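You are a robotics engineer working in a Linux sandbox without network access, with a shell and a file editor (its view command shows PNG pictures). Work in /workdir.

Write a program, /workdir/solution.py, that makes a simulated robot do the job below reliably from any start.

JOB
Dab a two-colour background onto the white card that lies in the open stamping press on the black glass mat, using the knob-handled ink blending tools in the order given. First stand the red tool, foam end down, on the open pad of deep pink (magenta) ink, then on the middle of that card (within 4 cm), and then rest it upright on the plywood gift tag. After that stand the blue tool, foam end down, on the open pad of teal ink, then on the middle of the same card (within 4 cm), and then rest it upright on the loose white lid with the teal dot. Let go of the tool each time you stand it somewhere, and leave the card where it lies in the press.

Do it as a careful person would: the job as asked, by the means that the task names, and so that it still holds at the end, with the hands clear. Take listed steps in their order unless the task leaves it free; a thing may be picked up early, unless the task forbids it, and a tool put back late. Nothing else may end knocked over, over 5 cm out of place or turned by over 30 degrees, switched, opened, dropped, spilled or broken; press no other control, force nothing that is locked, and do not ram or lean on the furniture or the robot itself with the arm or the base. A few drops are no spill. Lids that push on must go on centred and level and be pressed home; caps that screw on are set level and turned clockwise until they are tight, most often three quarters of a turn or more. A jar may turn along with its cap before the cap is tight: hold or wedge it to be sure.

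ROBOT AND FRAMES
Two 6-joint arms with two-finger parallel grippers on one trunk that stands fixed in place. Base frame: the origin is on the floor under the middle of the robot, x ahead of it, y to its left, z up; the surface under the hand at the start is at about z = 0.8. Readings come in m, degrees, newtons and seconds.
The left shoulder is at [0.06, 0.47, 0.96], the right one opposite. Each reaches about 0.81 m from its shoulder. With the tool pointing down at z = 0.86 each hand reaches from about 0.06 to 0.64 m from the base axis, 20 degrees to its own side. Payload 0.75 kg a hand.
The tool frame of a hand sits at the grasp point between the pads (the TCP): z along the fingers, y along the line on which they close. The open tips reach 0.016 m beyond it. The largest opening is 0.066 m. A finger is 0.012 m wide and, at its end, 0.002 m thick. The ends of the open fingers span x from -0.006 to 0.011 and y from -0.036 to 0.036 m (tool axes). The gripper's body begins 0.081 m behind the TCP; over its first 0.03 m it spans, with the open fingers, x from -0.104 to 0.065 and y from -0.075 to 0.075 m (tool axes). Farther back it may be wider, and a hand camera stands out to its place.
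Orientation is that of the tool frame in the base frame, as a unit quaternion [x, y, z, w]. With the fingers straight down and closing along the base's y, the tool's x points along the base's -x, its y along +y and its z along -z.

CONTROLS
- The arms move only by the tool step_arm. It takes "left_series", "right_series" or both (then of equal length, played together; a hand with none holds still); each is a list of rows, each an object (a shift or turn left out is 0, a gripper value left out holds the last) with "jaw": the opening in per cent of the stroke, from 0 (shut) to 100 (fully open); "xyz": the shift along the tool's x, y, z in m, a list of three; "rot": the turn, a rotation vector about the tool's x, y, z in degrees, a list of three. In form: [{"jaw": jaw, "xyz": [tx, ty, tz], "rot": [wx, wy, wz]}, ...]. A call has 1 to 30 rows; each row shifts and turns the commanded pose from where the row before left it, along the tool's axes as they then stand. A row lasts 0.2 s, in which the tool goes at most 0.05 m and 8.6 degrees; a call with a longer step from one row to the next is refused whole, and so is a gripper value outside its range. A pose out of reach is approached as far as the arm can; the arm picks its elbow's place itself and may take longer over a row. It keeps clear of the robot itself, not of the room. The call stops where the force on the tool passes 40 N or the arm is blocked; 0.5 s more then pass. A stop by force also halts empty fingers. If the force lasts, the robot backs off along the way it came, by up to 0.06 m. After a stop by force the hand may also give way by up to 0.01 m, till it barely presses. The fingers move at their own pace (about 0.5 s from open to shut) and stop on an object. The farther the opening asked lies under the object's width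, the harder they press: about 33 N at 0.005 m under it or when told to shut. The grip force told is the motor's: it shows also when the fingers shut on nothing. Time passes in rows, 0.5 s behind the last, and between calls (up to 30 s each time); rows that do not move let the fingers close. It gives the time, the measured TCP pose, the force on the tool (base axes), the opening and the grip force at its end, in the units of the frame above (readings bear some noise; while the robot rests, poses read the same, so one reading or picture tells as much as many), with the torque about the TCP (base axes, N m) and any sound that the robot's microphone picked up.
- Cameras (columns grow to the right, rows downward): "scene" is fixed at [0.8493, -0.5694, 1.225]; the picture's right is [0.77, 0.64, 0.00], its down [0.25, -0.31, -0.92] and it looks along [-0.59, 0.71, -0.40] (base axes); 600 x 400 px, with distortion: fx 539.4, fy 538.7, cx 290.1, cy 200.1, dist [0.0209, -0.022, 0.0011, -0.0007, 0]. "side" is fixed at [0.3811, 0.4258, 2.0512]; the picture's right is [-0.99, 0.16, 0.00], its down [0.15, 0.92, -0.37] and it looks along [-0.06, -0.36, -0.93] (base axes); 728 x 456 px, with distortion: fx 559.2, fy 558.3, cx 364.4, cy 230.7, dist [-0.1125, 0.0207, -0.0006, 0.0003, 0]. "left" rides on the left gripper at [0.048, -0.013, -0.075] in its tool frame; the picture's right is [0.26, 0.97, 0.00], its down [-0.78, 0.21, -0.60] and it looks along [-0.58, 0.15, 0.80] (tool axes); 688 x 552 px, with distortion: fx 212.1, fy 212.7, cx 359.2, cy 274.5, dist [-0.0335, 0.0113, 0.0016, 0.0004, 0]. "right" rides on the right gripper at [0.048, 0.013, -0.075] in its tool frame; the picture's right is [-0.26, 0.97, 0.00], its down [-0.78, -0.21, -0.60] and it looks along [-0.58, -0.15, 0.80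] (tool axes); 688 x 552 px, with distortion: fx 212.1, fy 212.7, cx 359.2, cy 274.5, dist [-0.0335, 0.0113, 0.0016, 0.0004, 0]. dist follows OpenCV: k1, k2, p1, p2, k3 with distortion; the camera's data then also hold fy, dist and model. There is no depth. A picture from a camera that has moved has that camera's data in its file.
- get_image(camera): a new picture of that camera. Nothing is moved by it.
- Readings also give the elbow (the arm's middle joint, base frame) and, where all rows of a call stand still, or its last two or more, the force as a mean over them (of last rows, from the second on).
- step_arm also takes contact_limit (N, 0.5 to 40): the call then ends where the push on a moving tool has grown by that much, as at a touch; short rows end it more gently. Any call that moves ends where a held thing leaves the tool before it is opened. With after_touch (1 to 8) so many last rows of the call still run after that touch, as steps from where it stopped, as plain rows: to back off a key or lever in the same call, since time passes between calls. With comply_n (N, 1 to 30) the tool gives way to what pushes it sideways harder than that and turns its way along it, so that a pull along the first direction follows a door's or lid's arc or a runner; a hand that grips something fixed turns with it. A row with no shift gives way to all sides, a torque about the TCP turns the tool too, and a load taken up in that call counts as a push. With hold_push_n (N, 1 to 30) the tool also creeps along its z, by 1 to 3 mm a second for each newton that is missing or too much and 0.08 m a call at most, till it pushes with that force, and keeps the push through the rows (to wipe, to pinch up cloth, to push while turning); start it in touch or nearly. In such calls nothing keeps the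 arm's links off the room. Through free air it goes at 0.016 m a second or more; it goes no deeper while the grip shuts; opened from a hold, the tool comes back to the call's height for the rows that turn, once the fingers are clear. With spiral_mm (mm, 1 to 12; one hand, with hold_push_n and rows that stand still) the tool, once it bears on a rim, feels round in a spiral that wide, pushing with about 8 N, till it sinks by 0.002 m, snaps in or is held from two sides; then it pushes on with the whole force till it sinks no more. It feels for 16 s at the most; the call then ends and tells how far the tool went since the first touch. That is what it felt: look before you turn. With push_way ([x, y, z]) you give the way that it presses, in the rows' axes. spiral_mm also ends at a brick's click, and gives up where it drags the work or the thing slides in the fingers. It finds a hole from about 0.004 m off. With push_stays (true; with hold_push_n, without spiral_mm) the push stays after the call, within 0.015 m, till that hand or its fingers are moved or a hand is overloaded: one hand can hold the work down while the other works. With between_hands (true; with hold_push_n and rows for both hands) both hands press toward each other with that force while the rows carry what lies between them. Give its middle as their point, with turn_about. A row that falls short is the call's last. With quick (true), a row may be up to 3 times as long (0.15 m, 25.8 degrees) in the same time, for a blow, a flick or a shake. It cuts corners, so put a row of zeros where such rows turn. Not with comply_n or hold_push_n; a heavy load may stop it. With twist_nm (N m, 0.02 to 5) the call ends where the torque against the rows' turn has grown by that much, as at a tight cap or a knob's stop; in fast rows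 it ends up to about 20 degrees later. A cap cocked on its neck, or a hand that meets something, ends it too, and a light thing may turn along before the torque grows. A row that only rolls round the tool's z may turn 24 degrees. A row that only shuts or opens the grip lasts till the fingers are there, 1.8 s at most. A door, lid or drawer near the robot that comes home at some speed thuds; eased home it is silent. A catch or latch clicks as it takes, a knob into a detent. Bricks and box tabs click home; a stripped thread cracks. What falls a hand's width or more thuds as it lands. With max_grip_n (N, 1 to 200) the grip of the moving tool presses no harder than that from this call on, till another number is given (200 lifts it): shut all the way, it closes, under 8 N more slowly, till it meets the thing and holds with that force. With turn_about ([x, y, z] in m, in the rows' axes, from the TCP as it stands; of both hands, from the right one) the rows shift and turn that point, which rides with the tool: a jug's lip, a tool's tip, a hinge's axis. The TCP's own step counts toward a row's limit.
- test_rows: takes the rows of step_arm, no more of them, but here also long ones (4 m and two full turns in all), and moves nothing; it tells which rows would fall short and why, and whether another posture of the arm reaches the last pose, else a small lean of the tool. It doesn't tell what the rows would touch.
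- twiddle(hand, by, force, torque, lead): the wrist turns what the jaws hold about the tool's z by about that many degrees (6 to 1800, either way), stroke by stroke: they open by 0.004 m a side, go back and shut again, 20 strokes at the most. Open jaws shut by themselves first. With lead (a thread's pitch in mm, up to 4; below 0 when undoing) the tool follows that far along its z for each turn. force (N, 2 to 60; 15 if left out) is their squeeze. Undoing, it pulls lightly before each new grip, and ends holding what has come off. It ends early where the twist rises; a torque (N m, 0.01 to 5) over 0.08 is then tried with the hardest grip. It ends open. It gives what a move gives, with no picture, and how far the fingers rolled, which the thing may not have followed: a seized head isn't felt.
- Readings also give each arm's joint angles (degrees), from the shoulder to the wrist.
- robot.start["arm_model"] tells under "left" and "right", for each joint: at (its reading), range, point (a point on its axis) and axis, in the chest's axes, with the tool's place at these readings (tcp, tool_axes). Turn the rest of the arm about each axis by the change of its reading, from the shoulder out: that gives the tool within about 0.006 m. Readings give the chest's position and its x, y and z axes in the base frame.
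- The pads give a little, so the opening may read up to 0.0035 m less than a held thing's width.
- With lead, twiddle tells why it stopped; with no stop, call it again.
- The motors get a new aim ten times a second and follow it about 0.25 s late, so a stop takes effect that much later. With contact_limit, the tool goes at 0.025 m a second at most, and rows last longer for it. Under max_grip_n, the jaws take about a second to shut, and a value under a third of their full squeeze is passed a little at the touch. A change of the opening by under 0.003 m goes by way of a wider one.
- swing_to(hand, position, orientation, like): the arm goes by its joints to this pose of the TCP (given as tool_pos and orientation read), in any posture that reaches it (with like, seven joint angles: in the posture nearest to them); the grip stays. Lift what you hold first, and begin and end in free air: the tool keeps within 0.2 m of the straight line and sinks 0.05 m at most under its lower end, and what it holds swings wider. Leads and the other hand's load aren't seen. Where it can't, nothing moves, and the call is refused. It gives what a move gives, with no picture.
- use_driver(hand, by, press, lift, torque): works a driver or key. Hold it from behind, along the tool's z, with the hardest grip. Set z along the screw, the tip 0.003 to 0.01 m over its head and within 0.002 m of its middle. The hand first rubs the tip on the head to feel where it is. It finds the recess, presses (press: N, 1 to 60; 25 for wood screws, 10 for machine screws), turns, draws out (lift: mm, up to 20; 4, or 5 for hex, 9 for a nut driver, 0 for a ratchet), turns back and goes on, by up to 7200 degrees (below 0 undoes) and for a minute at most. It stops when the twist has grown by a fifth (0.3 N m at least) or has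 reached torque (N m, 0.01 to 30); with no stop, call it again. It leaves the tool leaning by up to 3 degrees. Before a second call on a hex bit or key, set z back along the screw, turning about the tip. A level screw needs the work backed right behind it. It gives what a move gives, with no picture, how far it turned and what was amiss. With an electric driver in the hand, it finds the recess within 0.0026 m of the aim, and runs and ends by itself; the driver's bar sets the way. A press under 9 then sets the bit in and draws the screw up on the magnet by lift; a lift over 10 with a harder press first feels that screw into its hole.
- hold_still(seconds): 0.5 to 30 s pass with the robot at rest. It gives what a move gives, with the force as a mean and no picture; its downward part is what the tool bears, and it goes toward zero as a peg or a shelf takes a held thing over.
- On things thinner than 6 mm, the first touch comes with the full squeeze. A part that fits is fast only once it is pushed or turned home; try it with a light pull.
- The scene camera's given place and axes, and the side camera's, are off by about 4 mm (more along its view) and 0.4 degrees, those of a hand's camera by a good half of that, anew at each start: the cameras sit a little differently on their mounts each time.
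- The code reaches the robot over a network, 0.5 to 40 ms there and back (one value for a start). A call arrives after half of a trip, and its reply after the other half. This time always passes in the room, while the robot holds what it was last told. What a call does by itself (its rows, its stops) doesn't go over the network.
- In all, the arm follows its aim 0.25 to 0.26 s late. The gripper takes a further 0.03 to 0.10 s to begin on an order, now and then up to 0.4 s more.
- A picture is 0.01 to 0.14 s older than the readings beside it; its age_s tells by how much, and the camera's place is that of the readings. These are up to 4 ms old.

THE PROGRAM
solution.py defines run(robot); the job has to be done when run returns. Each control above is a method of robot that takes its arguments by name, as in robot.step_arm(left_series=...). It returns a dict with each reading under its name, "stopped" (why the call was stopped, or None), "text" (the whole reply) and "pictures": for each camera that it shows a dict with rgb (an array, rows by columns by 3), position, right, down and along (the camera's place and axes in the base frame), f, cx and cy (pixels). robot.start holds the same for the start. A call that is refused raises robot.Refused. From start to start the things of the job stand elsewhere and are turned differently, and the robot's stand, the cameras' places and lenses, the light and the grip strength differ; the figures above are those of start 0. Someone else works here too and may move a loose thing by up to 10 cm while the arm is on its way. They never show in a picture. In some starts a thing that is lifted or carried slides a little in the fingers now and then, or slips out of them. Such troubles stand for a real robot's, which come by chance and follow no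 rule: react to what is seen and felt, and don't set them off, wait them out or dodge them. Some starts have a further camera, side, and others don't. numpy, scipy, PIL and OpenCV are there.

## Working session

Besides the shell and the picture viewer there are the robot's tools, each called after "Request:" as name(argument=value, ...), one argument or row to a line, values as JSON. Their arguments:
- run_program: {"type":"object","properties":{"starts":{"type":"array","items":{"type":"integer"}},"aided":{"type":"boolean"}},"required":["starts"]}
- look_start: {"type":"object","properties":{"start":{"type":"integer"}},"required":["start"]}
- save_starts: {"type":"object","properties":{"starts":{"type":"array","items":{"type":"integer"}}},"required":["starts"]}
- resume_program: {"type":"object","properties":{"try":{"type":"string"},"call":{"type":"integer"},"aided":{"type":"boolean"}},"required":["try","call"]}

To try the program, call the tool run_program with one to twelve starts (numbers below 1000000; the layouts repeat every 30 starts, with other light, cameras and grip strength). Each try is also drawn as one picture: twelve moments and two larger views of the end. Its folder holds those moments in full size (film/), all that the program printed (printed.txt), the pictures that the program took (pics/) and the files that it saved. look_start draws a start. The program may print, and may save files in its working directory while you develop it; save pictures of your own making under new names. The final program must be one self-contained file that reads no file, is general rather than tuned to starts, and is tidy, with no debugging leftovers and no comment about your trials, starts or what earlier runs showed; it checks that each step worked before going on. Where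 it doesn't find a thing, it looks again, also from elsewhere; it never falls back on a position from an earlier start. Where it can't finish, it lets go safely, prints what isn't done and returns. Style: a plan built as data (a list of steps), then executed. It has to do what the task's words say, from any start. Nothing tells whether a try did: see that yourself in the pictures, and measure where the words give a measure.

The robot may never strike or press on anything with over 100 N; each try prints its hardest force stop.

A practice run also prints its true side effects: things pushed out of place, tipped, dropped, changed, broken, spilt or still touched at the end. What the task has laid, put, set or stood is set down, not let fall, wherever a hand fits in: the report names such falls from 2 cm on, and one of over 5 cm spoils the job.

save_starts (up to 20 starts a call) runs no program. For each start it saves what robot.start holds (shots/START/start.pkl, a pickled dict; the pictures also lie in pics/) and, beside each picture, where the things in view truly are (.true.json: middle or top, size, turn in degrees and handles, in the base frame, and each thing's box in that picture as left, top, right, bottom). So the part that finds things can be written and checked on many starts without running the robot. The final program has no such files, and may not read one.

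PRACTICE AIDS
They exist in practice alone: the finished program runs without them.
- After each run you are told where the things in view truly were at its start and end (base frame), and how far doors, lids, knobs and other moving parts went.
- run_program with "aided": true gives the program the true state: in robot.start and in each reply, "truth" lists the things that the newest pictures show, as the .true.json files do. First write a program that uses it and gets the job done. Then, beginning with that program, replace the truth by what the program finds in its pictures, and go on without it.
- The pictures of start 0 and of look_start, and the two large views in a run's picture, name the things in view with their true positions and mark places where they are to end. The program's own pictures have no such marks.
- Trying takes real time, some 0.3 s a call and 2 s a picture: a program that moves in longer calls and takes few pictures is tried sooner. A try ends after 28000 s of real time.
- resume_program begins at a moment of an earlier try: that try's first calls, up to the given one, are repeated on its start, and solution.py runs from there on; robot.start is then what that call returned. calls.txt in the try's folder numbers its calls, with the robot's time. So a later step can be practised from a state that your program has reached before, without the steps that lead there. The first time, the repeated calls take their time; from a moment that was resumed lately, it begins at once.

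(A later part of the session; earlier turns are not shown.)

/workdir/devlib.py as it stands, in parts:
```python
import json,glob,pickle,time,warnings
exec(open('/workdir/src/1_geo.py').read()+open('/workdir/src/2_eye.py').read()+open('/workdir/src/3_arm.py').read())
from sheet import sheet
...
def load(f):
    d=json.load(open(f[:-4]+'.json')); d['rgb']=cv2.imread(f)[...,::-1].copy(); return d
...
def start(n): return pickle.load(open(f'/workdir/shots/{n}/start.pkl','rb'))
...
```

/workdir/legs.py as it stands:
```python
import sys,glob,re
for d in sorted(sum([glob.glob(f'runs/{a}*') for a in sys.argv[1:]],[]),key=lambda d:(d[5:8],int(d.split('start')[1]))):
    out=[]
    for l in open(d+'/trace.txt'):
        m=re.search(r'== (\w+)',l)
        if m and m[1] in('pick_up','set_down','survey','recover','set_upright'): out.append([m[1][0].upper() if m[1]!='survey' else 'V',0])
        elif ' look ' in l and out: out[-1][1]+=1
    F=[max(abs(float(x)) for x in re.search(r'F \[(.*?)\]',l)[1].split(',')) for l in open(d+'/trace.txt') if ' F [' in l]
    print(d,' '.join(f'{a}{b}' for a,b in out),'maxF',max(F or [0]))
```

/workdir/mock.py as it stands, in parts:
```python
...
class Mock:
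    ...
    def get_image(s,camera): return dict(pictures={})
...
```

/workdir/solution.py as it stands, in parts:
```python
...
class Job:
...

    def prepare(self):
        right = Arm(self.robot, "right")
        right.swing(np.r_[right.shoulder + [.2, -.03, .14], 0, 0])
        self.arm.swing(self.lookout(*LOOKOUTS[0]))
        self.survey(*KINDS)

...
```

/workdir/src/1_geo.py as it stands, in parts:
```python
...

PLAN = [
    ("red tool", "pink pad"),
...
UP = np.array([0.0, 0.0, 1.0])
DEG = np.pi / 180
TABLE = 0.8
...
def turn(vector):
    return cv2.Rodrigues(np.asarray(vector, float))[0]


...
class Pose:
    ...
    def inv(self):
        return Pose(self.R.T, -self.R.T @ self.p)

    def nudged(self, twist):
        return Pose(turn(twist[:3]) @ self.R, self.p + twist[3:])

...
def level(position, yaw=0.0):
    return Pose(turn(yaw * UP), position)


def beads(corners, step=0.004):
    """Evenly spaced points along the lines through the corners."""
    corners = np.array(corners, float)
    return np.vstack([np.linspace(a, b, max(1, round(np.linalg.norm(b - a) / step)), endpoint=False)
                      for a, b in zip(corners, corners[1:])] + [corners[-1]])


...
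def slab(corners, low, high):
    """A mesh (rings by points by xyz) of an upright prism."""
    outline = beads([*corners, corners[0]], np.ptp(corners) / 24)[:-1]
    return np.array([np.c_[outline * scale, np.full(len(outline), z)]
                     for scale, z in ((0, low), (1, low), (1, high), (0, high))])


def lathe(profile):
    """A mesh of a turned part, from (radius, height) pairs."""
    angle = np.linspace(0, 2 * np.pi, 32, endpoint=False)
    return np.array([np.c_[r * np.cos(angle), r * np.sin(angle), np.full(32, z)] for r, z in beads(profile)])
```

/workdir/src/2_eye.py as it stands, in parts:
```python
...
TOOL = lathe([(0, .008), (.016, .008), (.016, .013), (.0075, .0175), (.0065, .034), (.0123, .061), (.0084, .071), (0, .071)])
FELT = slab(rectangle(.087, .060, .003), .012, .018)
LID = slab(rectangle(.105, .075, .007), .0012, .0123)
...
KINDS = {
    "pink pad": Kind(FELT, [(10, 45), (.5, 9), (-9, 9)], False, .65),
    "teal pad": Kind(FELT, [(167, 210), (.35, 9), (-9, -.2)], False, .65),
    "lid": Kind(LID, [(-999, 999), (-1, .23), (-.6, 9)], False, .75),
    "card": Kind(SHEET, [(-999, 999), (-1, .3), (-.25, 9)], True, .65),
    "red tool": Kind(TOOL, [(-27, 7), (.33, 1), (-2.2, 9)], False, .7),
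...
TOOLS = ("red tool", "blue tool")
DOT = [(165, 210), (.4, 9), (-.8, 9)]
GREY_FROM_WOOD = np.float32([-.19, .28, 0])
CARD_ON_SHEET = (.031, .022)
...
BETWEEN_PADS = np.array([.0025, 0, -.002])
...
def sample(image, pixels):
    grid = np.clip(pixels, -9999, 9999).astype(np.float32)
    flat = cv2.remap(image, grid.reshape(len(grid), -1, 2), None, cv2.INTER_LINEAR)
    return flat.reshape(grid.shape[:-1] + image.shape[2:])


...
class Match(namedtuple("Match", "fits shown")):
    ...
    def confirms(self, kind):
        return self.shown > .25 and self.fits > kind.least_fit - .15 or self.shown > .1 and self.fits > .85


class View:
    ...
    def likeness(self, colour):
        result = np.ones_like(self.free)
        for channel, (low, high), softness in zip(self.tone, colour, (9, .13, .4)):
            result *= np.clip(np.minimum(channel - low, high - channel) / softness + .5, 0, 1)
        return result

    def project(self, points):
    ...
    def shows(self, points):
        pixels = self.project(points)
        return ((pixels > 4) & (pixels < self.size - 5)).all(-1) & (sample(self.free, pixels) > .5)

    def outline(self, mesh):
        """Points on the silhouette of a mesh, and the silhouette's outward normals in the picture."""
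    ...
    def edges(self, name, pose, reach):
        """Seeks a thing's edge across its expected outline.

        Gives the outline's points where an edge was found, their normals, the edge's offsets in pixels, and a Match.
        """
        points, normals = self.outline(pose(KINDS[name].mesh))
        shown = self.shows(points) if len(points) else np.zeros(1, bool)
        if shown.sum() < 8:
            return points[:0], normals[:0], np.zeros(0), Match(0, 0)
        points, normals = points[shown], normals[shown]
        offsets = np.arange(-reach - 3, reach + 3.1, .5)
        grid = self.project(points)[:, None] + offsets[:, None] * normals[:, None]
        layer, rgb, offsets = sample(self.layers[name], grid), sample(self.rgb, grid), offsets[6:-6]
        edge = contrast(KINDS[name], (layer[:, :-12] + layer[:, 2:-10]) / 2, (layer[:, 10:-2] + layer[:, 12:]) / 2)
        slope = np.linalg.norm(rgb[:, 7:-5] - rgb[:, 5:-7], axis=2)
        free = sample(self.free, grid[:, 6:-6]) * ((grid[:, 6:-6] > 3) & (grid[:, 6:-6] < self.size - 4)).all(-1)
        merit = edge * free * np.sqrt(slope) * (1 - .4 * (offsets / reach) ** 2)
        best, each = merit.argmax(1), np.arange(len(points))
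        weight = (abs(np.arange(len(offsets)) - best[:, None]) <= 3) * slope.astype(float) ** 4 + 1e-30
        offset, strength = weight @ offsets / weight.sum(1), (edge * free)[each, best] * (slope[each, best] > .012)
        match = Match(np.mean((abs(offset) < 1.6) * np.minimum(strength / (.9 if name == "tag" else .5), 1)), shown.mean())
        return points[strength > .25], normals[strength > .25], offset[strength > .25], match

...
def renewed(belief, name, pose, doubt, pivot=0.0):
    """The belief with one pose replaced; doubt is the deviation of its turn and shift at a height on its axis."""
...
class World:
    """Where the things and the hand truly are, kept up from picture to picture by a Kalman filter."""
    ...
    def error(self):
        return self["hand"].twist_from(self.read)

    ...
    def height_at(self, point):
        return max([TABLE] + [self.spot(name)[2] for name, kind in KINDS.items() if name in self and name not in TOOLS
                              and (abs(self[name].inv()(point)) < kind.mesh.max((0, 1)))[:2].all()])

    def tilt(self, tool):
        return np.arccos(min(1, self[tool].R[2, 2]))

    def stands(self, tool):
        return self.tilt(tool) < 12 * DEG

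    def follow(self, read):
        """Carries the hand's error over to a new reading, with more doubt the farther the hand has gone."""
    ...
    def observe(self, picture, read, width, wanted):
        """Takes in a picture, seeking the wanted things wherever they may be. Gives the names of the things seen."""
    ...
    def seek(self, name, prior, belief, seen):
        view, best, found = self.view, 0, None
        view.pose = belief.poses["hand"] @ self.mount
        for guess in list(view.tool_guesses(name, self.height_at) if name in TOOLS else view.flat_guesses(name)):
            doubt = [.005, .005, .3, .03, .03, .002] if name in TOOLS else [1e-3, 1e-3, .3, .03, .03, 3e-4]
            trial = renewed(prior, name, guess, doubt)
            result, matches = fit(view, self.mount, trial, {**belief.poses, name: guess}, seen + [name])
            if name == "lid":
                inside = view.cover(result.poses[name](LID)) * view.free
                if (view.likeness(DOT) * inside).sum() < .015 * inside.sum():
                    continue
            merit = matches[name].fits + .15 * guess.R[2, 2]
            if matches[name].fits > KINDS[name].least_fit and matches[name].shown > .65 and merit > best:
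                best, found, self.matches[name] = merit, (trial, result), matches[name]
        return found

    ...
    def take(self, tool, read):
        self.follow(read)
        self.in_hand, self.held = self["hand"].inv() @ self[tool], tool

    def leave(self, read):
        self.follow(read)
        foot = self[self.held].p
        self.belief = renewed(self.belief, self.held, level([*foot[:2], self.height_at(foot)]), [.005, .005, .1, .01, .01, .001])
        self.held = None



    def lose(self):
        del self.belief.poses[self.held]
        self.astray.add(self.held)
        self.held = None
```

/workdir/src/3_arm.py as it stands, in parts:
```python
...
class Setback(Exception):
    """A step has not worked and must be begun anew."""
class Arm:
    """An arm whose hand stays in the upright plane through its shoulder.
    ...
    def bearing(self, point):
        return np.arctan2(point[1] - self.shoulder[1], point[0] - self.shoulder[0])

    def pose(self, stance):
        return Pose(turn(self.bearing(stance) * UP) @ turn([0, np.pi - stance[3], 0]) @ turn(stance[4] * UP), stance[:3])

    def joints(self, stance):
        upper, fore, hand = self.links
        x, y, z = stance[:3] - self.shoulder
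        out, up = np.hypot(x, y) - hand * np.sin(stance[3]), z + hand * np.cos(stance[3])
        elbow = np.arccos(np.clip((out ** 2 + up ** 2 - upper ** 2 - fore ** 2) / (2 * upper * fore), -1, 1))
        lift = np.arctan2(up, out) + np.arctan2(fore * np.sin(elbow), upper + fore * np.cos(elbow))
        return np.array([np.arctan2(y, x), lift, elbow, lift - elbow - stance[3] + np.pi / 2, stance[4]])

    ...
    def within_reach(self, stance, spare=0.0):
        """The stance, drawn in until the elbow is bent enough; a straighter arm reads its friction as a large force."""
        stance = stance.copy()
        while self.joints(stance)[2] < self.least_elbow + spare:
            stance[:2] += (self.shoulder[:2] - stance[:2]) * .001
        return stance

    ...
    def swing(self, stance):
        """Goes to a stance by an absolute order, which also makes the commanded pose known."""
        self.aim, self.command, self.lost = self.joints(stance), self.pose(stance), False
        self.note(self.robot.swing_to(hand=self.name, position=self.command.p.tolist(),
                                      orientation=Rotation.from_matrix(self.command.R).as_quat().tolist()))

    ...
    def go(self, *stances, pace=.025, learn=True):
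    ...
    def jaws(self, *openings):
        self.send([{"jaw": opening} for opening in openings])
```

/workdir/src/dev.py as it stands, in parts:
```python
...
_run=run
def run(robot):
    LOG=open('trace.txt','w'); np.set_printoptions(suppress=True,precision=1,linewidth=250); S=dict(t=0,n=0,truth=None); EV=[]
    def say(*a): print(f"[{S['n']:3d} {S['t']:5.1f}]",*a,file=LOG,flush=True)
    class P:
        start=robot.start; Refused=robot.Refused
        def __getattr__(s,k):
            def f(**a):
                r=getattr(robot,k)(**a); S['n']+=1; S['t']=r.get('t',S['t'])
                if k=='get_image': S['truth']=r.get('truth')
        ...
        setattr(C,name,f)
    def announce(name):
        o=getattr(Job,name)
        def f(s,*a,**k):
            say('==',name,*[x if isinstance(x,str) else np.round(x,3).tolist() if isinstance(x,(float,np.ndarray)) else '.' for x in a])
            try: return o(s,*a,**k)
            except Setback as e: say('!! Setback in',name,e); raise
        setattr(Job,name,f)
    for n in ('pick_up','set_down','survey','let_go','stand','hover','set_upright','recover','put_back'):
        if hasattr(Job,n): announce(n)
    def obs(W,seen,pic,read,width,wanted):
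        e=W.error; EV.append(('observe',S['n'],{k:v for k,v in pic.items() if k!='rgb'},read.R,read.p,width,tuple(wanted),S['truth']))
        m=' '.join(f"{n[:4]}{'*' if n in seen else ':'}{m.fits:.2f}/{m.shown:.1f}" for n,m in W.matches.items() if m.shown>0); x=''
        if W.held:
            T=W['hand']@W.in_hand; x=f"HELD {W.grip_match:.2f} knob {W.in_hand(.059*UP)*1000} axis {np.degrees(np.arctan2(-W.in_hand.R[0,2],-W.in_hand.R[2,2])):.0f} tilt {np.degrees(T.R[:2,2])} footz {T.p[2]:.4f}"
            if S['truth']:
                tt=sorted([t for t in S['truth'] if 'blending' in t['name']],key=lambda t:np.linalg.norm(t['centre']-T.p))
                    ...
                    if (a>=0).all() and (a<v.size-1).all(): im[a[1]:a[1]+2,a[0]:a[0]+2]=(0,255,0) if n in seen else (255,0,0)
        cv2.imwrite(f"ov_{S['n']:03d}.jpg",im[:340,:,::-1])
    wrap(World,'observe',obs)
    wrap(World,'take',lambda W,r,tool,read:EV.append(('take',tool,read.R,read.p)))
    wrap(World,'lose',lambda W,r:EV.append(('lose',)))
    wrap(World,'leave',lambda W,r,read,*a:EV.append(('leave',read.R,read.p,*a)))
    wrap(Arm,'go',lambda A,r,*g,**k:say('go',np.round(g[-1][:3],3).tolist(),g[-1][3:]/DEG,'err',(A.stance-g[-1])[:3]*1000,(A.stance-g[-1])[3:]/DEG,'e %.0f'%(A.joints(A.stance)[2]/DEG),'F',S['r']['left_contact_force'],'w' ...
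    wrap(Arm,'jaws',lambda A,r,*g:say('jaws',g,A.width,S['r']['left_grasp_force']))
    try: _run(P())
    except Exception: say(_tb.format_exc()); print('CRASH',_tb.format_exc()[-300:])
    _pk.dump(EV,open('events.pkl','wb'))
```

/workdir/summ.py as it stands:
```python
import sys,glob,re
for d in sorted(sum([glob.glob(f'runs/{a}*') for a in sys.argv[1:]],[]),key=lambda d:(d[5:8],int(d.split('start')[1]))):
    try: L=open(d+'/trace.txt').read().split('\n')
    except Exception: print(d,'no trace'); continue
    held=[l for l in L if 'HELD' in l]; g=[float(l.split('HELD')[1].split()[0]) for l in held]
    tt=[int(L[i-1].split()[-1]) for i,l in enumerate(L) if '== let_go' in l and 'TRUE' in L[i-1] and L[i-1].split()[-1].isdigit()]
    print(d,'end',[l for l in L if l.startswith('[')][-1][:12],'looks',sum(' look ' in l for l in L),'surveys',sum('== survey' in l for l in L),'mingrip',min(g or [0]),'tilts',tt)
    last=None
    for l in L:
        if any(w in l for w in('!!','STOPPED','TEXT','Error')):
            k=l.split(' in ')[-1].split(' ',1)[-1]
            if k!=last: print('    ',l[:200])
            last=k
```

```bash
cd /workdir && python - <<'E'
s=open('src/2_eye.py').read()
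s=s.replace('''        points, normals = self.outline(pose(KINDS[name].mesh))
''','''        points, normals = self.outline(pose(KINDS[name].mesh))
        matt = (points - pose.p) @ pose.R[:, 2] < GLOSSY_TOP
        points, normals = points[matt], normals[matt]
''')
s=s.replace("FELT = slab(","GLOSSY_TOP = .0685\nFELT = slab(",1)
s=s.replace("GREY_FROM_WOOD =","WOOD = [(-85, -30), (.17, .7), (-1.2, .6)]\nGREY_FROM_WOOD =",1)
s=s.replace('''            doubt = [.005, .005, .3, .03, .03, .002] if name in TOOLS else [1e-3, 1e-3, .3, .03, .03, 3e-4]
''','''            tilt = .005 if guess.R[2, 2] > .5 else .1
            doubt = [tilt, tilt, .3, .03, .03, .005] if name in TOOLS else [1e-3, 1e-3, .3, .03, .03, 3e-4]
''')
old=s[s.index("    def leave(self, read):"):s.index("    def lose(self):")]
new='''    def leave(self, read):
        self.follow(read)
        pose = self[self.held]
        if self.stands(self.held):
            pose = level([*pose.p[:2], self.height_at(pose.p)])
        tilt = .005 if self.stands(self.held) else .05
        self.belief = renewed(self.belief, self.held, pose, [tilt, tilt, .1, .01, .01, .002])
        self.held = None

'''
s=s.replace(old,new)
s=s.replace('''    def tilt(self, tool):''','''    def is_bare(self, spot):
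        """Whether the newest picture shows plain wood about this point of the table."""
        ground = spot + lathe([(.02, 0), (.07, 0)])
        shown = self.view.shows(ground)
        return shown.mean() > .2 and sample(self.view.likeness(WOOD), self.view.project(ground))[shown].mean() > .8

    def tilt(self, tool):''')
open('src/2_eye.py','w').write(s)
s=open('src/3_arm.py').read()
s=s.replace('''    def pose(self, stance):''','''    def around(self, distance, bearing, height):
        return np.r_[self.shoulder[:2] + distance * np.array([np.cos(bearing * DEG), np.sin(bearing * DEG)]), height]

    def pose(self, stance):''')
open('src/3_arm.py','w').write(s)
E
cat > src/4_job.py <<'E'
# The job

KNOB_HEIGHT = .059
BETWEEN_TIPS = np.array([.004, 0, .008])
THINNEST_HOLD = .009
CRUISE = TABLE + .11
PITCHES = np.arange(30, 71, 2.5) * DEG
FLATTEST_GRIP = 76 * DEG
TOLERANCE = {"pink pad": .018, "teal pad": .018, "card": .025, "tag": .014, "lid": .02}
ATTEMPTS = 7

# The way in to a knob: how far the fingers are drawn back from it, and how far off they may be there.
APPROACH = [(.08, .015), (.025, .006), (0, .0028)]

# Points on the outside of the open fingers, the gripper's body and the wrist, in the tool frame.
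HAND = np.vstack([beads([(.01, side * .036, .016), (.028, side * .062, -.046)], .02) for side in (1, -1)]
                 + [beads([(x, -y, z), (x, y, z)], .025) for x, y, z in
                    ((.066, .075, -.07), (.066, .075, -.1), (.06, .06, -.13), (.05, .04, -.16), (.04, .04, -.2),
                     (.02, .075, -.07), (-.03, .075, -.08), (-.07, .04, -.08), (-.104, .04, -.08))])

# Lookouts over the bench: distance from the shoulder, bearing, height and pitch.
LOOKOUTS = [(.42, -45, 1.04, 5), (.50, -45, 1.04, 30), (.50, -66, 1.02, 12), (.33, -45, 1.05, 0), (.55, -62, 1.02, 35),
            (.55, -25, 1.02, 40), (.48, -15, 1.02, 12), (.64, -60, .99, 45), (.62, -35, .99, 50), (.33, -15, 1.04, 0)]


class Job:
    def __init__(self, robot):
        self.robot, self.arm = robot, Arm(robot, "left")
        self.world = World(self.arm.read)

    # Where the hand must go

    def true_pose(self, stance):
        return self.arm.pose(stance).nudged(self.world.error)

    def grasping(self, tool, pitch, between=BETWEEN_PADS):
        """The stance in which the fingers truly lean by this pitch, close across the tool and have its knob at this point."""
        knob = tool(KNOB_HEIGHT * UP)
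        stance = np.r_[knob, pitch, 0]
        for _ in range(4):
            hand = self.true_pose(stance)
            out, _, up = turn(-self.arm.bearing(stance) * UP) @ hand.R[:, 2]
            x, y, _ = hand.R.T @ tool.R[:, 2]
            stance[3] += pitch - np.arctan2(out, -up)
            stance[4] = np.clip((stance[4] + np.arctan2(-y, -x) + np.pi) % (2 * np.pi) - np.pi, -170 * DEG, 170 * DEG)
            stance[:3] += knob - self.true_pose(stance)(between)
        return stance

    def placing(self, spot, lying=False):
        """The stance in which the held tool stands upright on this spot, or lies there with its knob outward."""
        stance, in_hand = np.r_[spot, 0, 0], self.world.in_hand
        x, y, z = in_hand.R[:, 2]
        for _ in range(3):
            heading = turn(self.arm.bearing(stance) * UP)
            out, aside, up = heading.T @ turn(-self.world.error[:3]) @ (heading @ [1, 0, -.06] if lying else UP)
            roll = np.arcsin(np.clip(aside / np.hypot(x, y), -1, 1))
            stance[3] = np.arctan2(np.hypot(x, y) * np.cos(roll), -z) - np.arctan2(out, up)
            stance[4] = np.arctan2(y, -x) - roll
            stance[:3] += spot + lying * .016 * UP - self.true_pose(stance)(in_hand.p)
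        return stance

    def pitch_for(self, tool, place):
        """How the fingers are to lean as they take the tool."""
        pose = self.world[tool]
        if not self.world.stands(tool):
            return min(np.arange(-25, 51, 5) * DEG, key=lambda pitch: self.awkwardness(tool, pitch))
        for pitch in PITCHES:
            ends = (self.grasping(level(foot + .03 * UP), pitch) for foot in (pose.p, self.world.spot(place)))
            if all(self.arm.joints(stance)[2] > 36 * DEG for stance in ends):
                break
        return pitch

    def awkwardness(self, tool, pitch):
        """Rates a grasp of a lying tool: within reach, closing level, and if possible leaning enough to stand it up."""
        stance = self.grasping(self.world[tool], pitch, BETWEEN_TIPS)
        hand, above = self.true_pose(stance), self.arm.joints(self.grasping(self.world[tool], pitch, .06 * UP))
        strain = max(0, 28 * DEG - min(above[2], self.arm.joints(stance)[2])) + max(0, above[3] - 115 * DEG)
        leans_enough = -hand.R[:, 2] @ self.world[tool].R[:, 2] > np.cos(FLATTEST_GRIP - 6 * DEG)
        return (10 * strain + abs(hand.R[2, 1]) + .2 * abs(pitch) - .4 * leans_enough
                + 30 * max(0, .02 - self.clearance(stance, tool)))

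    def grip_angle(self):
        return np.arccos(-self.world.in_hand.R[2, 2])

    def grip_suits(self, place):
        """Whether the tool, as it is held, can be stood on the place, or no other grip would reach farther."""
        stance = self.placing(self.world.spot(place))
        reaches = np.linalg.norm(self.arm.within_reach(stance) - stance) < .005
        return self.grip_angle() < FLATTEST_GRIP and (reaches or self.grip_angle() > PITCHES[-3])

    def clearance(self, stance, spared=None):
        """The gap between the hand, with what it holds, and the tools on the bench."""
        world = self.world
        points = np.vstack([HAND, world.in_hand(TOOL[:, ::4].reshape(-1, 3) - .008 * UP)]) if world.held else HAND
        gaps = [1.0]
        for tool in TOOLS:
            if tool in world and tool not in (world.held, spared):
                x, y, z = (world[tool].inv() @ self.true_pose(stance))(points).T
                gaps.append(np.maximum(np.hypot(x, y) - .016, np.maximum(z - .071, -z)).min())
        return min(gaps)

    def travel(self, goal):
        """Goes up, across and down, no higher than it takes to clear the bench and the tools."""
        ends = self.arm.stance, goal
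        needed = min(.03, *map(self.clearance, ends)) - .003
        for height in CRUISE - self.world.error[5] + np.arange(0, .13, .015):
            tops = [self.arm.within_reach(np.r_[end[:2], max(end[2], height), end[3:]], 6 * DEG) for end in ends]
            if all(self.clearance(stance) > needed for stance in np.linspace(*tops, 25)):
                break
        self.arm.go(*tops, goal)

    def rise(self, height):
        self.arm.go(self.arm.stance + [0, 0, height, 0, 0], pace=.012)

    # Looking

    def look(self, *wanted):
        if self.world.held and self.arm.width < THINNEST_HOLD:
            raise Setback(f"the {self.world.held} has slipped out of the fingers")
        picture = self.robot.get_image(camera="left")["pictures"]["left"]
        return self.world.observe(picture, self.arm.read, self.arm.width, wanted + TOOLS)

    def lookout(self, distance, bearing, height, pitch):
        return np.r_[self.arm.around(distance, bearing, height), pitch * DEG, 0]

    def survey(self, *names):
        missing = set(names)
        self.world.astray |= missing
        for lookout in LOOKOUTS:
            self.travel(self.lookout(*lookout))
            missing -= set(self.look(*missing))
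            if not missing:
                return
        raise Setback("cannot find the " + " or the ".join(sorted(missing)))

    def viewpoints(self, place):
        """Stances near a place from which it shows past the fingers and the held tool, best first."""
        world, view, spot, ranked = self.world, self.world.view, self.world.spot(place), []
        heading = turn(self.arm.bearing(spot) * UP)
        rim = world[place](KINDS[place].mesh[2])
        for back in (.02, .04, .06, .09, .13):
            for side in (0, .04, -.04, .07, -.07):
                for height in (.052, .08):
                    foot = np.r_[(spot + heading @ [-back, side, 0])[:2], TABLE + height]
                    stance = self.arm.within_reach(self.placing(foot), 8 * DEG)
                    view.pose = self.true_pose(stance) @ world.mount
                    cost = 2.5 * np.hypot(back, side) + 3 * height + 20 * max(0, .025 - self.clearance(stance))
                    ranked.append((cost - min(view.shows(rim).mean(), .9), stance))
        return [stance for _, stance in sorted(ranked, key=lambda entry: entry[0])]

    def is_on(self, tool, place):
        offset = self.world[tool].p - self.world.spot(place)
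        return self.world.stands(tool) and np.linalg.norm(offset[:2]) < TOLERANCE[place] and abs(offset[2]) < .009

    # Handling a tool

    def line_up(self, tool, place):
        """Brings the open fingers round the knob, with a look at each stage of the way in."""
        world, stage, pitch = self.world, 0, None
        for _ in range(14):
            back, allowed = APPROACH[stage]
            between = (BETWEEN_PADS if world.stands(tool) else BETWEEN_TIPS) + back * UP
            if stage:
                self.arm.go(self.grasping(world[tool], pitch, between), pace=.012)
            else:
                pitch = self.pitch_for(tool, place)
                self.travel(self.grasping(world[tool], pitch, between))
            if tool not in self.look():
                self.withdraw(.04)
                if tool not in self.look():
                    self.survey(tool)
            miss = np.linalg.norm(((world["hand"].inv() @ world[tool])(KNOB_HEIGHT * UP) - between) * [.8, 1, .5])
            if miss > APPROACH[0][1]:
                if stage:
                    self.withdraw(.05 - back)
                stage = 0
            elif miss < allowed:
                stage += 1
                if stage == len(APPROACH):
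                    return
                if stage == len(APPROACH) - 1 and not world.stands(tool):
                    self.arm.jaws(65)
        raise Setback(f"cannot line up with the {tool}")

    def pick_up(self, tool, place):
        if tool not in self.world:
            self.survey(tool)
        self.line_up(tool, place)
        self.arm.jaws(50, 42, 35, 0)
        if not .016 < self.arm.width < .028:
            raise Setback(f"the fingers have missed the {tool}")
        self.world.take(tool, self.arm.read)
        self.rise(.025)
        self.look()

    def sight(self, place):
        """Carries the held tool to where the place is seen from close by."""
        for attempt in range(6):
            expected = self.world.spot(place)
            self.travel(self.viewpoints(place)[attempt])
            if place not in self.look(place):
                if attempt % 2:
                    self.survey(place)
            elif np.linalg.norm(self.world.spot(place) - expected) < .03:
                return
        raise Setback(f"cannot get a close view of the {place}")

    def hover(self, place):
        """Brings the held tool upright over the middle of the place, as a picture confirms."""
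        world = self.world
        self.sight(place)
        for _ in range(6):
            if not self.grip_suits(place):
                raise Setback(f"the {world.held} needs another grip for the {place}")
            spot = world.spot(place)
            self.travel(self.placing(spot + .014 * UP))
            if place not in self.look(place):
                self.sight(place)
            elif np.linalg.norm(world.spot(place) - spot) < .01 and world.tilt(world.held) < 6 * DEG:
                return
        raise Setback(f"cannot line up with the {place}")

    def lower(self, spot, lying=False):
        """Lowers the held tool until the hand stops following, as the tool meets the surface."""
        self.arm.go(self.placing(spot + .005 * UP, lying), pace=.005)
        for depth in np.arange(.004, .021, .004):
            goal = self.placing(spot - depth * UP, lying)
            self.arm.go(goal, pace=.004, learn=False)
            if self.arm.stance[2] - goal[2] > .003:
                return

    def withdraw(self, distance):
        self.arm.go(self.arm.stance + np.r_[.008 * UP - distance * self.arm.read.R[:, 2], 0, 0], pace=.015)

    def let_go(self):
        self.arm.jaws(42, 60, 100)
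        self.world.leave(self.arm.read)
        self.withdraw(.07)

    def park(self):
        """Puts the held tool down on a free patch of the table: upright if its grip allows, else ready to be raised."""
        world, lying = self.world, self.grip_angle() > FLATTEST_GRIP
        others = [world[name].p for name in KINDS if name in world and name != world.held]
        spots = [self.arm.around(distance, bearing, TABLE) for distance in (.32, .36) for bearing in range(-55, -9, 9)]
        for spot in sorted(spots, key=lambda spot: -min(np.linalg.norm(spot - other) for other in others)):
            self.travel(self.placing(spot + .04 * UP, lying))
            self.look()
            if world.is_bare(spot):
                self.lower(spot, lying)
                return self.let_go()
        raise Setback("cannot find a free patch of the table")

    # Steps

    def prepare(self):
        right = Arm(self.robot, "right")
        right.swing(np.r_[right.shoulder + [.2, -.03, .14], 0, 0])
        self.arm.swing(self.lookout(*LOOKOUTS[0]))
        self.survey(*(name for name in KINDS if name not in self.world))

    def stand(self, tool, place):
        if not self.world.held:
            self.pick_up(tool, place)
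        if not self.grip_suits(place):
            self.park()
            raise Setback(f"the {tool} needs another grip for the {place}")
        self.hover(place)
        self.lower(self.world.spot(place))
        self.look(place)
        if not self.is_on(tool, place):
            raise Setback(f"the {tool} has not come down on the {place}")
        self.let_go()
        if tool not in self.look(place):
            self.survey(tool)
        if not self.is_on(tool, place):
            raise Setback(f"the {tool} has not stayed upright on the {place}")

    def confirm(self, tool, place):
        if not self.world.held:
            self.survey(tool)
        if self.world.held or not self.is_on(tool, place):
            self.stand(tool, place)

    def leave_bench(self):
        if self.world.held:
            self.park()
        self.travel(self.lookout(*LOOKOUTS[0]))

    def recover(self):
        """Gets the hand into free air after a setback, and notes a tool that is no longer in it."""
        if self.world.held and self.arm.width < THINNEST_HOLD:
            self.world.lose()
        if not self.world.held:
            self.arm.jaws(100, 100)
        self.rise(np.clip(CRUISE + (0 if self.world.held else .06) - self.arm.stance[2], .005, .12))
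        self.look()

    def carry_out(self, step):
        """Tries a step until it has worked. Gives None, or else the last thing that went wrong."""
        for attempt in range(ATTEMPTS):
            try:
                if attempt:
                    self.recover()
                return getattr(self, step.action)(*step.things)
            except (Setback, self.robot.Refused) as setback:
                trouble = setback
        return trouble


def run(robot):
    job = Job(robot)
    for index, step in enumerate(PLAN):
        trouble = job.carry_out(step)
        if trouble:
            job.carry_out(PLAN[-1])
            print(f"Stopped: {trouble}. Not done:", "; ".join(left.words.format(*left.things) for left in PLAN[index:]))
            return
E
python - <<'E'
s=open('/workdir/src/1_geo.py').read()
old=s[s.index("PLAN = ["):s.index("UP = np")]
new='''Step = namedtuple("Step", "action things", defaults=[()])

PLAN = [
    Step("find_things"),
    Step("stand", ("red tool", "pink pad")),
    Step("stand", ("red tool", "card")),
    Step("stand", ("red tool", "tag")),
    Step("stand", ("blue tool", "teal pad")),
    Step("stand", ("blue tool", "card")),
    Step("stand", ("blue tool", "lid")),
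    Step("confirm", ("red tool", "tag")),
    Step("confirm", ("blue tool", "lid")),
    Step("leave_bench"),
]

'''
open('/workdir/src/1_geo.py','w').write(s.replace(old,new))
s=open('/workdir/src/4_job.py').read()
s=s.replace("def prepare(self)","def find_things(self)")
s=s.replace('''            print(f"Stopped: {trouble}. Not done:", "; ".join(left.words.format(*left.things) for left in PLAN[index:]))
''','''            print(f"Stopped: {trouble}. Not done:")
            for action, things in PLAN[index:-1]:
                print("-", action.replace("_", " "), " on ".join("the " + thing for thing in things))
''')
open('/workdir/src/4_job.py','w').write(s)
s=open('/workdir/src/dev.py').read()
s=s.replace("('pick_up','set_down','survey','let_go','stand','hover','set_upright','recover','put_back')","('pick_up','survey','let_go','stand','hover','park','recover','confirm')")
s=s.replace("    try: _run(P())","    inject(robot,say,S)\n    try: _run(P())")
s=s.replace("def run(robot):","def inject(robot,say,S): pass\ndef run(robot):",1)
open('/workdir/src/dev.py','w').write(s)
E
sed -i "s/'pick_up','set_down','survey','recover','set_upright'/'pick_up','hover','survey','recover','park'/; s/m\[1\]\[0\].upper() if m\[1\]!='survey' else 'V'/dict(survey='V',park='K').get(m[1],m[1][0].upper())/" legs.py
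cat > build.sh <<'E'
#!/bin/sh
# ./build.sh dev|final [fault file]
cd /workdir; cat src/1_geo.py src/2_eye.py src/3_arm.py src/4_job.py > solution.py
[ "$1" = dev ] && cat src/dev.py >> solution.py
[ -n "$2" ] && cat "$2" >> solution.py
python -m py_compile solution.py && wc -l solution.py
E
./build.sh dev; python -m pyflakes solution.py 2>/dev/null | head
```

```text
964 solution.py
```

```bash
cd /workdir && python - <<'E'
s=open('src/4_job.py').read()
s=s.replace('''                if stage:
                    self.withdraw(.05 - back)
''','')
s=s.replace('''            if world.is_bare(spot):
                self.lower(spot, lying)
                return self.let_go()
        raise Setback("cannot find a free patch of the table")
''','''            if world.is_bare(spot):
                break
        self.lower(spot, lying)
        self.let_go()
''')
open('src/4_job.py','w').write(s)
E
cat > mkfault.py <<'E'
# python mkfault.py "{start: [(leg, kind, *args), ...]}" -> src/fault.py ; kinds: drop(frac,dpitch,dspin) shift(name,dx,dy) ; stop(leg)
import sys,pickle
F=eval(sys.argv[1]); M={}
for n,f in F.items():
    st=pickle.load(open(f'shots/{n}/start.pkl','rb')); M[tuple(st['left_tool_pos'])+tuple(st['right_tool_pos'])]=f
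open('src/fault.py','w').write('''
FAULTS=%r
def inject(robot,say,S):
    key=np.r_[robot.start['left_tool_pos'],robot.start['right_tool_pos']]
    todo=list(FAULTS[min(FAULTS,key=lambda k:np.linalg.norm(key-k))]); legs=[s.things for s in PLAN[1:7]]
    hov,pick,stand=Job.hover,Job.pick_up,Job.stand
    def due(kind,test):
        for f in todo:
            if f[1]==kind and test(legs[f[0]]): todo.remove(f); say('FAULT',f); return f
    def hover(J,place):
        f=due('drop',lambda l:l==(J.world.held,place))
        if f:
            a=J.arm.stance; b=J.placing(J.world.spot(place)+.04*UP); g=a+(b-a)*f[2]; g[2]=.905; J.travel(g)
            if f[3] or f[4]: J.arm.go(g+[0,0,0,f[3]*DEG,f[4]*DEG])
            J.arm.jaws(70,70,70,70); J.arm.go(J.arm.stance+[0,0,.03,0,0]); J.arm.jaws(0); J.arm.lost=True; raise Setback('injected slip')
        f=due('place',lambda l:l==(J.world.held,place))
        if f: J.world.belief.poses[place]=J.world[place].nudged(np.array([0,0,.3,f[2],f[3],0]))
        return hov(J,place)
    def pick_up(J,tool,place):
        f=due('tool',lambda l:l==(tool,place))
        if f: J.world.belief.poses[tool]=J.world[tool].nudged(np.array([0,0,0,f[2],f[3],0]))
        return pick(J,tool,place)
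    def stand2(J,tool,place):
        if due('stop',lambda l:l==(tool,place)): raise SystemError('test over')
        return stand(J,tool,place)
    Job.hover,Job.pick_up,Job.stand=hover,pick_up,stand2
'''%M)
E
python mkfault.py "{16:[(0,'drop',.3,-60,0),(1,'stop')],17:[(0,'drop',.3,35,60),(1,'stop')],19:[(1,'drop',1,-20,60),(2,'stop')],20:[(0,'tool',.07,.06),(0,'place',-.06,-.07),(1,'drop',.5,0,0),(2,'place',.05,.08),(3,'tool',0,-.09),(3,'place',.08,.05),(5,'place',0,.1)]}" && ./build.sh dev src/fault.py; sed -i "s/for w in('!!','STOPPED','TEXT','Error')/for w in('!!','STOPPED','TEXT','Error','FAULT')/" summ.py
```

```text
988 solution.py
```

Request:
run_program(
  starts=[16,17,19,20],
  aided=true,
)

```text
start 16: the program ran to its end; ended at 105 s after 86 calls; force stops 1, the hardest at 40 N; side effects: none; picture: runs/015_start16/film.png
truly, at the start (base frame, m): ink blending tool middle [0.471, 0.173, 0.835], turned -86.0 degrees; pink ink pad middle [0.412, 0.051, 0.809], turned -2.0 degrees; card panel middle [0.667, 0.184, 0.81], its own corners [[0.596, 0.236, 0.81], [0.598, 0.127, 0.81], [0.739, 0.131, 0.81], [0.737, 0.24, 0.81]], 100% lying open; plywood gift tag middle [0.427, -0.121, 0.801], turned 30.0 degrees; ink blending tool middle [0.307, 0.25, 0.835], turned 99.0 degrees; teal ink pad middle [0.308, 0.098, 0.809], turned 174.0 degrees; teal ink pad lid middle [0.3, -0.08, 0.806], turned -90.0 degrees; grey ink pad lid middle [0.529, -0.072, 0.82], turned 2.0 degrees; grey ink pad middle [0.529, -0.072, 0.814], turned 2.0 degrees; masking tape strip middle [0.642, 0.076, 0.813], turned -90.0 degrees; background stamp middle [0.67, -0.064, 0.817], turned -89.0 degrees
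truly, at the end (base frame, m): ink blending tool middle [0.405, 0.039, 0.853], turned -123.0 degrees; pink ink pad middle [0.404, 0.04, 0.809], turned -1.0 degrees; card panel middle [0.667, 0.184, 0.81], its own corners [[0.596, 0.236, 0.81], [0.598, 0.127, 0.81], [0.739, 0.131, 0.81], [0.737, 0.24, 0.81]], 100% lying open; plywood gift tag middle [0.427, -0.121, 0.801], turned 30.0 degrees; ink blending tool middle [0.307, 0.25, 0.835], turned 99.0 degrees; teal ink pad middle [0.308, 0.098, 0.809], turned 174.0 degrees; teal ink pad lid middle [0.3, -0.08, 0.806], turned -90.0 degrees; grey ink pad lid middle [0.529, -0.072, 0.82], turned 2.0 degrees; grey ink pad middle [0.529, -0.072, 0.814], turned 2.0 degrees; masking tape strip middle [0.642, 0.076, 0.813], turned -90.0 degrees; background stamp middle [0.67, -0.064, 0.817], turned -89.0 degrees; scrap paper sheet middle [0.698, 0.162, 0.809], its own corners [[0.589, 0.244, 0.809], [0.59, 0.079, 0.809], [0.807, 0.08, 0.809], [0.806, 0.245, 0.809]], 100% lying open; stamping press middle [0.698, 0.16, 0.812], turned -90.0 degrees; glass craft mat middle [0.708, 0.106, 0.802], turned -90.0 degrees; cleaning cloth middle [0.405, -0.674, 0.803], its own corners [[0.296, -0.577, 0.803], [0.305, -0.772, 0.803], [0.501, -0.764, 0.806], [0.493, -0.57, 0.803]], 100% lying open; stamping press lid middle [0.699, -0.046, 0.812], turned to 181.0 degrees (shut 0.0, open 181.0)
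truly, parts that move: stamping press lid turns from 0 (shut) to 181 (open) degrees: 181 at the start, 181 to 181 on the way, 181 at the end
CRASH lf, step.action)(*step.things)
           ~~~~~~~~~~~~~~~~~~~~~~~~~~^^^^^^^^^^^^^^
  File "solution.py", line 986, in stand2
    if due('stop',lambda l:l==(tool,place)): raise SystemError('test over')
                                             ^^^^^^^^^^^^^^^^^^^^^^^^^^^^^^
SystemError: test over

start 17: the program ran to its end; ended at 106 s after 70 calls; force stops 0; side effects: none; picture: runs/015_start17/film.png
truly, at the start (base frame, m): ink blending tool middle [0.454, 0.228, 0.835], turned -89.0 degrees; pink ink pad middle [0.434, 0.025, 0.809], turned -173.0 degrees; card panel middle [0.667, 0.184, 0.81], its own corners [[0.596, 0.236, 0.81], [0.598, 0.127, 0.81], [0.739, 0.131, 0.81], [0.737, 0.24, 0.81]], 100% lying open; plywood gift tag middle [0.431, -0.11, 0.801], turned -60.0 degrees; ink blending tool middle [0.342, 0.242, 0.835], turned 177.0 degrees; teal ink pad middle [0.278, 0.083, 0.809], turned 126.0 degrees; teal ink pad lid middle [0.3, -0.08, 0.806], turned -90.0 degrees; grey ink pad lid middle [0.529, -0.072, 0.82], turned 2.0 degrees; grey ink pad middle [0.529, -0.072, 0.814], turned 2.0 degrees; lilac ink pad middle [0.659, 0.346, 0.814], turned -105.0 degrees; masking tape strip middle [0.642, 0.076, 0.813], turned -90.0 degrees; background stamp middle [0.67, -0.064, 0.817], turned -89.0 degrees; stamping press middle [0.698, 0.16, 0.812], turned -90.0 degrees; scrap paper sheet middle [0.698, 0.162, 0.809], its own corners [[0.589, 0.244, 0.809], [0.59, 0.079, 0.809], [0.807, 0.08, 0.809], [0.806, 0.245, 0.809]], 100% lying open; glass craft mat middle [0.708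, 0.106, 0.802], turned -90.0 degrees; stamping press lid middle [0.699, -0.046, 0.812], turned to 181.0 degrees (shut 0.0, open 181.0)
truly, at the end (base frame, m): ink blending tool middle [0.435, 0.024, 0.853], turned -6.0 degrees; pink ink pad middle [0.434, 0.025, 0.809], turned -173.0 degrees; card panel middle [0.667, 0.184, 0.81], its own corners [[0.596, 0.236, 0.81], [0.598, 0.127, 0.81], [0.739, 0.131, 0.81], [0.737, 0.24, 0.81]], 100% lying open; plywood gift tag middle [0.431, -0.11, 0.801], turned -60.0 degrees; ink blending tool middle [0.342, 0.242, 0.835], turned 177.0 degrees; teal ink pad middle [0.278, 0.083, 0.809], turned 126.0 degrees; teal ink pad lid middle [0.3, -0.08, 0.806], turned -90.0 degrees; grey ink pad lid middle [0.529, -0.072, 0.82], turned 2.0 degrees; grey ink pad middle [0.529, -0.072, 0.814], turned 2.0 degrees; masking tape strip middle [0.642, 0.076, 0.813], turned -90.0 degrees; background stamp middle [0.67, -0.064, 0.817], turned -89.0 degrees; scrap paper sheet middle [0.698, 0.162, 0.809], its own corners [[0.589, 0.244, 0.809], [0.59, 0.079, 0.809], [0.807, 0.08, 0.809], [0.806, 0.245, 0.809]], 100% lying open; stamping press middle [0.698, 0.16, 0.812], turned -90.0 degrees; glass craft mat middle [0.708, 0.106, 0.802], turned -90.0 degrees; stamping press lid middle [0.699, -0.046, 0.812], turned to 181.0 degrees (shut 0.0, open 181.0); foam pad middle [0.699, -0.055, 0.807], its own corners [[0.586, 0.023, 0.807], [0.594, -0.143, 0.806], [0.812, -0.133, 0.807], [0.804, 0.033, 0.807]], 100% lying open
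truly, parts that move: stamping press lid turns from 0 (shut) to 181 (open) degrees: 181 at the start, 181 to 181 on the way, 181 at the end; embossing folder leaf turns from 0 (shut) to 112 (open) degrees: -0 at the start, -0 to -0 on the way, -0 at the end; embosser platform slides from 0 (shut) to 252 (open) mm: 0 at the start, 0 to 0 on the way, 0 at the end; embosser crank turns from 0 (shut) to 360 (open) degrees: 0 at the start, 0 to 0 on the way, 0 at the end
CRASH lf, step.action)(*step.things)
           ~~~~~~~~~~~~~~~~~~~~~~~~~~^^^^^^^^^^^^^^
  File "solution.py", line 986, in stand2
    if due('stop',lambda l:l==(tool,place)): raise SystemError('test over')
                                             ^^^^^^^^^^^^^^^^^^^^^^^^^^^^^^
SystemError: test over

start 19: the program ran to its end; ended at 123 s after 86 calls; force stops 0; side effects: none; picture: runs/015_start19/film.png
truly, at the start (base frame, m): ink blending tool middle [0.451, 0.176, 0.835], turned 67.0 degrees; pink ink pad middle [0.403, 0.077, 0.809], turned 177.0 degrees; card panel middle [0.667, 0.184, 0.81], its own corners [[0.596, 0.236, 0.81], [0.598, 0.127, 0.81], [0.739, 0.131, 0.81], [0.737, 0.24, 0.81]], 100% lying open; plywood gift tag middle [0.431, -0.105, 0.801], turned 85.0 degrees; ink blending tool middle [0.356, 0.213, 0.835], turned 41.0 degrees; teal ink pad middle [0.277, 0.061, 0.809], turned -55.0 degrees; teal ink pad lid middle [0.3, -0.08, 0.806], turned -90.0 degrees; grey ink pad lid middle [0.529, -0.072, 0.82], turned 2.0 degrees; grey ink pad middle [0.529, -0.072, 0.814], turned 2.0 degrees; masking tape strip middle [0.642, 0.076, 0.813], turned -90.0 degrees; background stamp middle [0.67, -0.064, 0.817], turned -89.0 degrees; stamping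 press lid middle [0.699, -0.046, 0.812], turned to 181.0 degrees (shut 0.0, open 181.0); foam pad middle [0.699, -0.055, 0.807], its own corners [[0.586, 0.023, 0.807], [0.594, -0.143, 0.806], [0.812, -0.133, 0.807], [0.804, 0.033, 0.807]], 100% lying open; lilac ink pad middle [0.659, 0.346, 0.814], turned -105.0 degrees; glass craft mat middle [0.708, 0.106, 0.802], turned -90.0 degrees; scrap paper sheet middle [0.698, 0.162, 0.809], its own corners [[0.589, 0.244, 0.809], [0.59, 0.079, 0.809], [0.807, 0.08, 0.809], [0.806, 0.245, 0.809]], 100% lying open
truly, at the end (base frame, m): ink blending tool middle [0.67, 0.183, 0.846], turned 73.0 degrees; pink ink pad middle [0.403, 0.077, 0.809], turned 177.0 degrees; card panel middle [0.669, 0.184, 0.81], its own corners [[0.597, 0.235, 0.81], [0.601, 0.126, 0.81], [0.742, 0.132, 0.81], [0.738, 0.241, 0.81]], 100% lying open; plywood gift tag middle [0.431, -0.105, 0.801], turned 85.0 degrees; ink blending tool middle [0.356, 0.213, 0.835], turned 41.0 degrees; teal ink pad middle [0.277, 0.061, 0.809], turned -55.0 degrees; teal ink pad lid middle [0.3, -0.08, 0.806], turned -90.0 degrees; stamping press middle [0.698, 0.16, 0.812], turned -90.0 degrees; scrap paper sheet middle [0.699, 0.162, 0.809], its own corners [[0.59, 0.244, 0.809], [0.591, 0.078, 0.809], [0.808, 0.079, 0.809], [0.807, 0.245, 0.809]], 100% lying open; masking tape strip middle [0.642, 0.076, 0.813], turned -90.0 degrees; lilac ink pad middle [0.659, 0.346, 0.814], turned -105.0 degrees; glass craft mat middle [0.708, 0.106, 0.802], turned -90.0 degrees; lilac ink pad lid middle [0.778, 0.355, 0.811], turned -91.0 degrees; stamping press lid middle [0.699, -0.046, 0.812], turned to 181.0 degrees (shut 0.0, open 181.0); background stamp middle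 [0.67, -0.064, 0.817], turned -89.0 degrees; foam pad middle [0.699, -0.055, 0.807], its own corners [[0.586, 0.023, 0.807], [0.594, -0.143, 0.806], [0.812, -0.133, 0.807], [0.804, 0.033, 0.807]], 100% lying open
truly, parts that move: stamping press lid turns from 0 (shut) to 181 (open) degrees: 181 at the start, 181 to 181 on the way, 181 at the end; embossing folder leaf turns from 0 (shut) to 112 (open) degrees: -0 at the start, -0 to -0 on the way, -0 at the end; embosser platform slides from 0 (shut) to 252 (open) mm: 0 at the start, 0 to 0 on the way, 0 at the end; embosser crank turns from 0 (shut) to 360 (open) degrees: 0 at the start, 0 to 0 on the way, 0 at the end
CRASH lf, step.action)(*step.things)
           ~~~~~~~~~~~~~~~~~~~~~~~~~~^^^^^^^^^^^^^^
  File "solution.py", line 986, in stand2
    if due('stop',lambda l:l==(tool,place)): raise SystemError('test over')
                                             ^^^^^^^^^^^^^^^^^^^^^^^^^^^^^^
SystemError: test over

start 20: the program ran to its end; ended at 984 s after 594 calls; force stops 0; side effects: dauber tipped; dauber was dropped, not set down; picture: runs/015_start20/film.png
truly, at the start (base frame, m): ink blending tool middle [0.511, 0.181, 0.835], turned -17.0 degrees; pink ink pad middle [0.483, 0.06, 0.809], turned 100.0 degrees; card panel middle [0.717, 0.184, 0.81], its own corners [[0.646, 0.236, 0.81], [0.648, 0.127, 0.81], [0.789, 0.131, 0.81], [0.787, 0.24, 0.81]], 100% lying open; plywood gift tag middle [0.454, -0.155, 0.801], turned -113.0 degrees; ink blending tool middle [0.358, 0.227, 0.835], turned -51.0 degrees; teal ink pad middle [0.321, 0.078, 0.809], turned 13.0 degrees; teal ink pad lid middle [0.35, -0.08, 0.806], turned -90.0 degrees; grey ink pad lid middle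 [0.579, -0.072, 0.82], turned 2.0 degrees; grey ink pad middle [0.579, -0.072, 0.814], turned 2.0 degrees; masking tape strip middle [0.692, 0.076, 0.813], turned -90.0 degrees; lilac ink pad middle [0.709, 0.346, 0.814], turned -105.0 degrees; stamping press middle [0.748, 0.16, 0.812], turned -90.0 degrees; scrap paper sheet middle [0.748, 0.162, 0.809], its own corners [[0.639, 0.244, 0.809], [0.64, 0.079, 0.809], [0.857, 0.08, 0.809], [0.856, 0.245, 0.809]], 100% lying open
truly, at the end (base frame, m): ink blending tool middle [0.498, -0.201, 0.814], turned -26.0 degrees; pink ink pad middle [0.483, 0.06, 0.809], turned 100.0 degrees; card panel middle [0.717, 0.184, 0.81], its own corners [[0.646, 0.236, 0.81], [0.648, 0.127, 0.81], [0.789, 0.131, 0.81], [0.787, 0.24, 0.81]], 100% lying open; plywood gift tag middle [0.454, -0.155, 0.801], turned -113.0 degrees; ink blending tool middle [0.358, 0.227, 0.835], turned -51.0 degrees; teal ink pad middle [0.321, 0.078, 0.809], turned 13.0 degrees; teal ink pad lid middle [0.35, -0.08, 0.806], turned -90.0 degrees; grey ink pad lid middle [0.579, -0.072, 0.82], turned 2.0 degrees; grey ink pad middle [0.579, -0.072, 0.814], turned 2.0 degrees; cleaning cloth middle [0.455, -0.674, 0.803], its own corners [[0.346, -0.577, 0.803], [0.355, -0.772, 0.803], [0.551, -0.764, 0.806], [0.543, -0.57, 0.803]], 100% lying open; masking tape strip middle [0.692, 0.076, 0.813], turned -90.0 degrees
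truly, parts that move: stamping press lid turns from 0 (shut) to 181 (open) degrees: 181 at the start, 181 to 181 on the way, 181 at the end
Stopped: cannot line up with the red tool. Not done:
- stand the red tool on the card
- stand the red tool on the tag
- stand the blue tool on the teal pad
- stand the blue tool on the card
- stand the blue tool on the lid
- confirm the red tool on the tag
- confirm the blue tool on the lid
```

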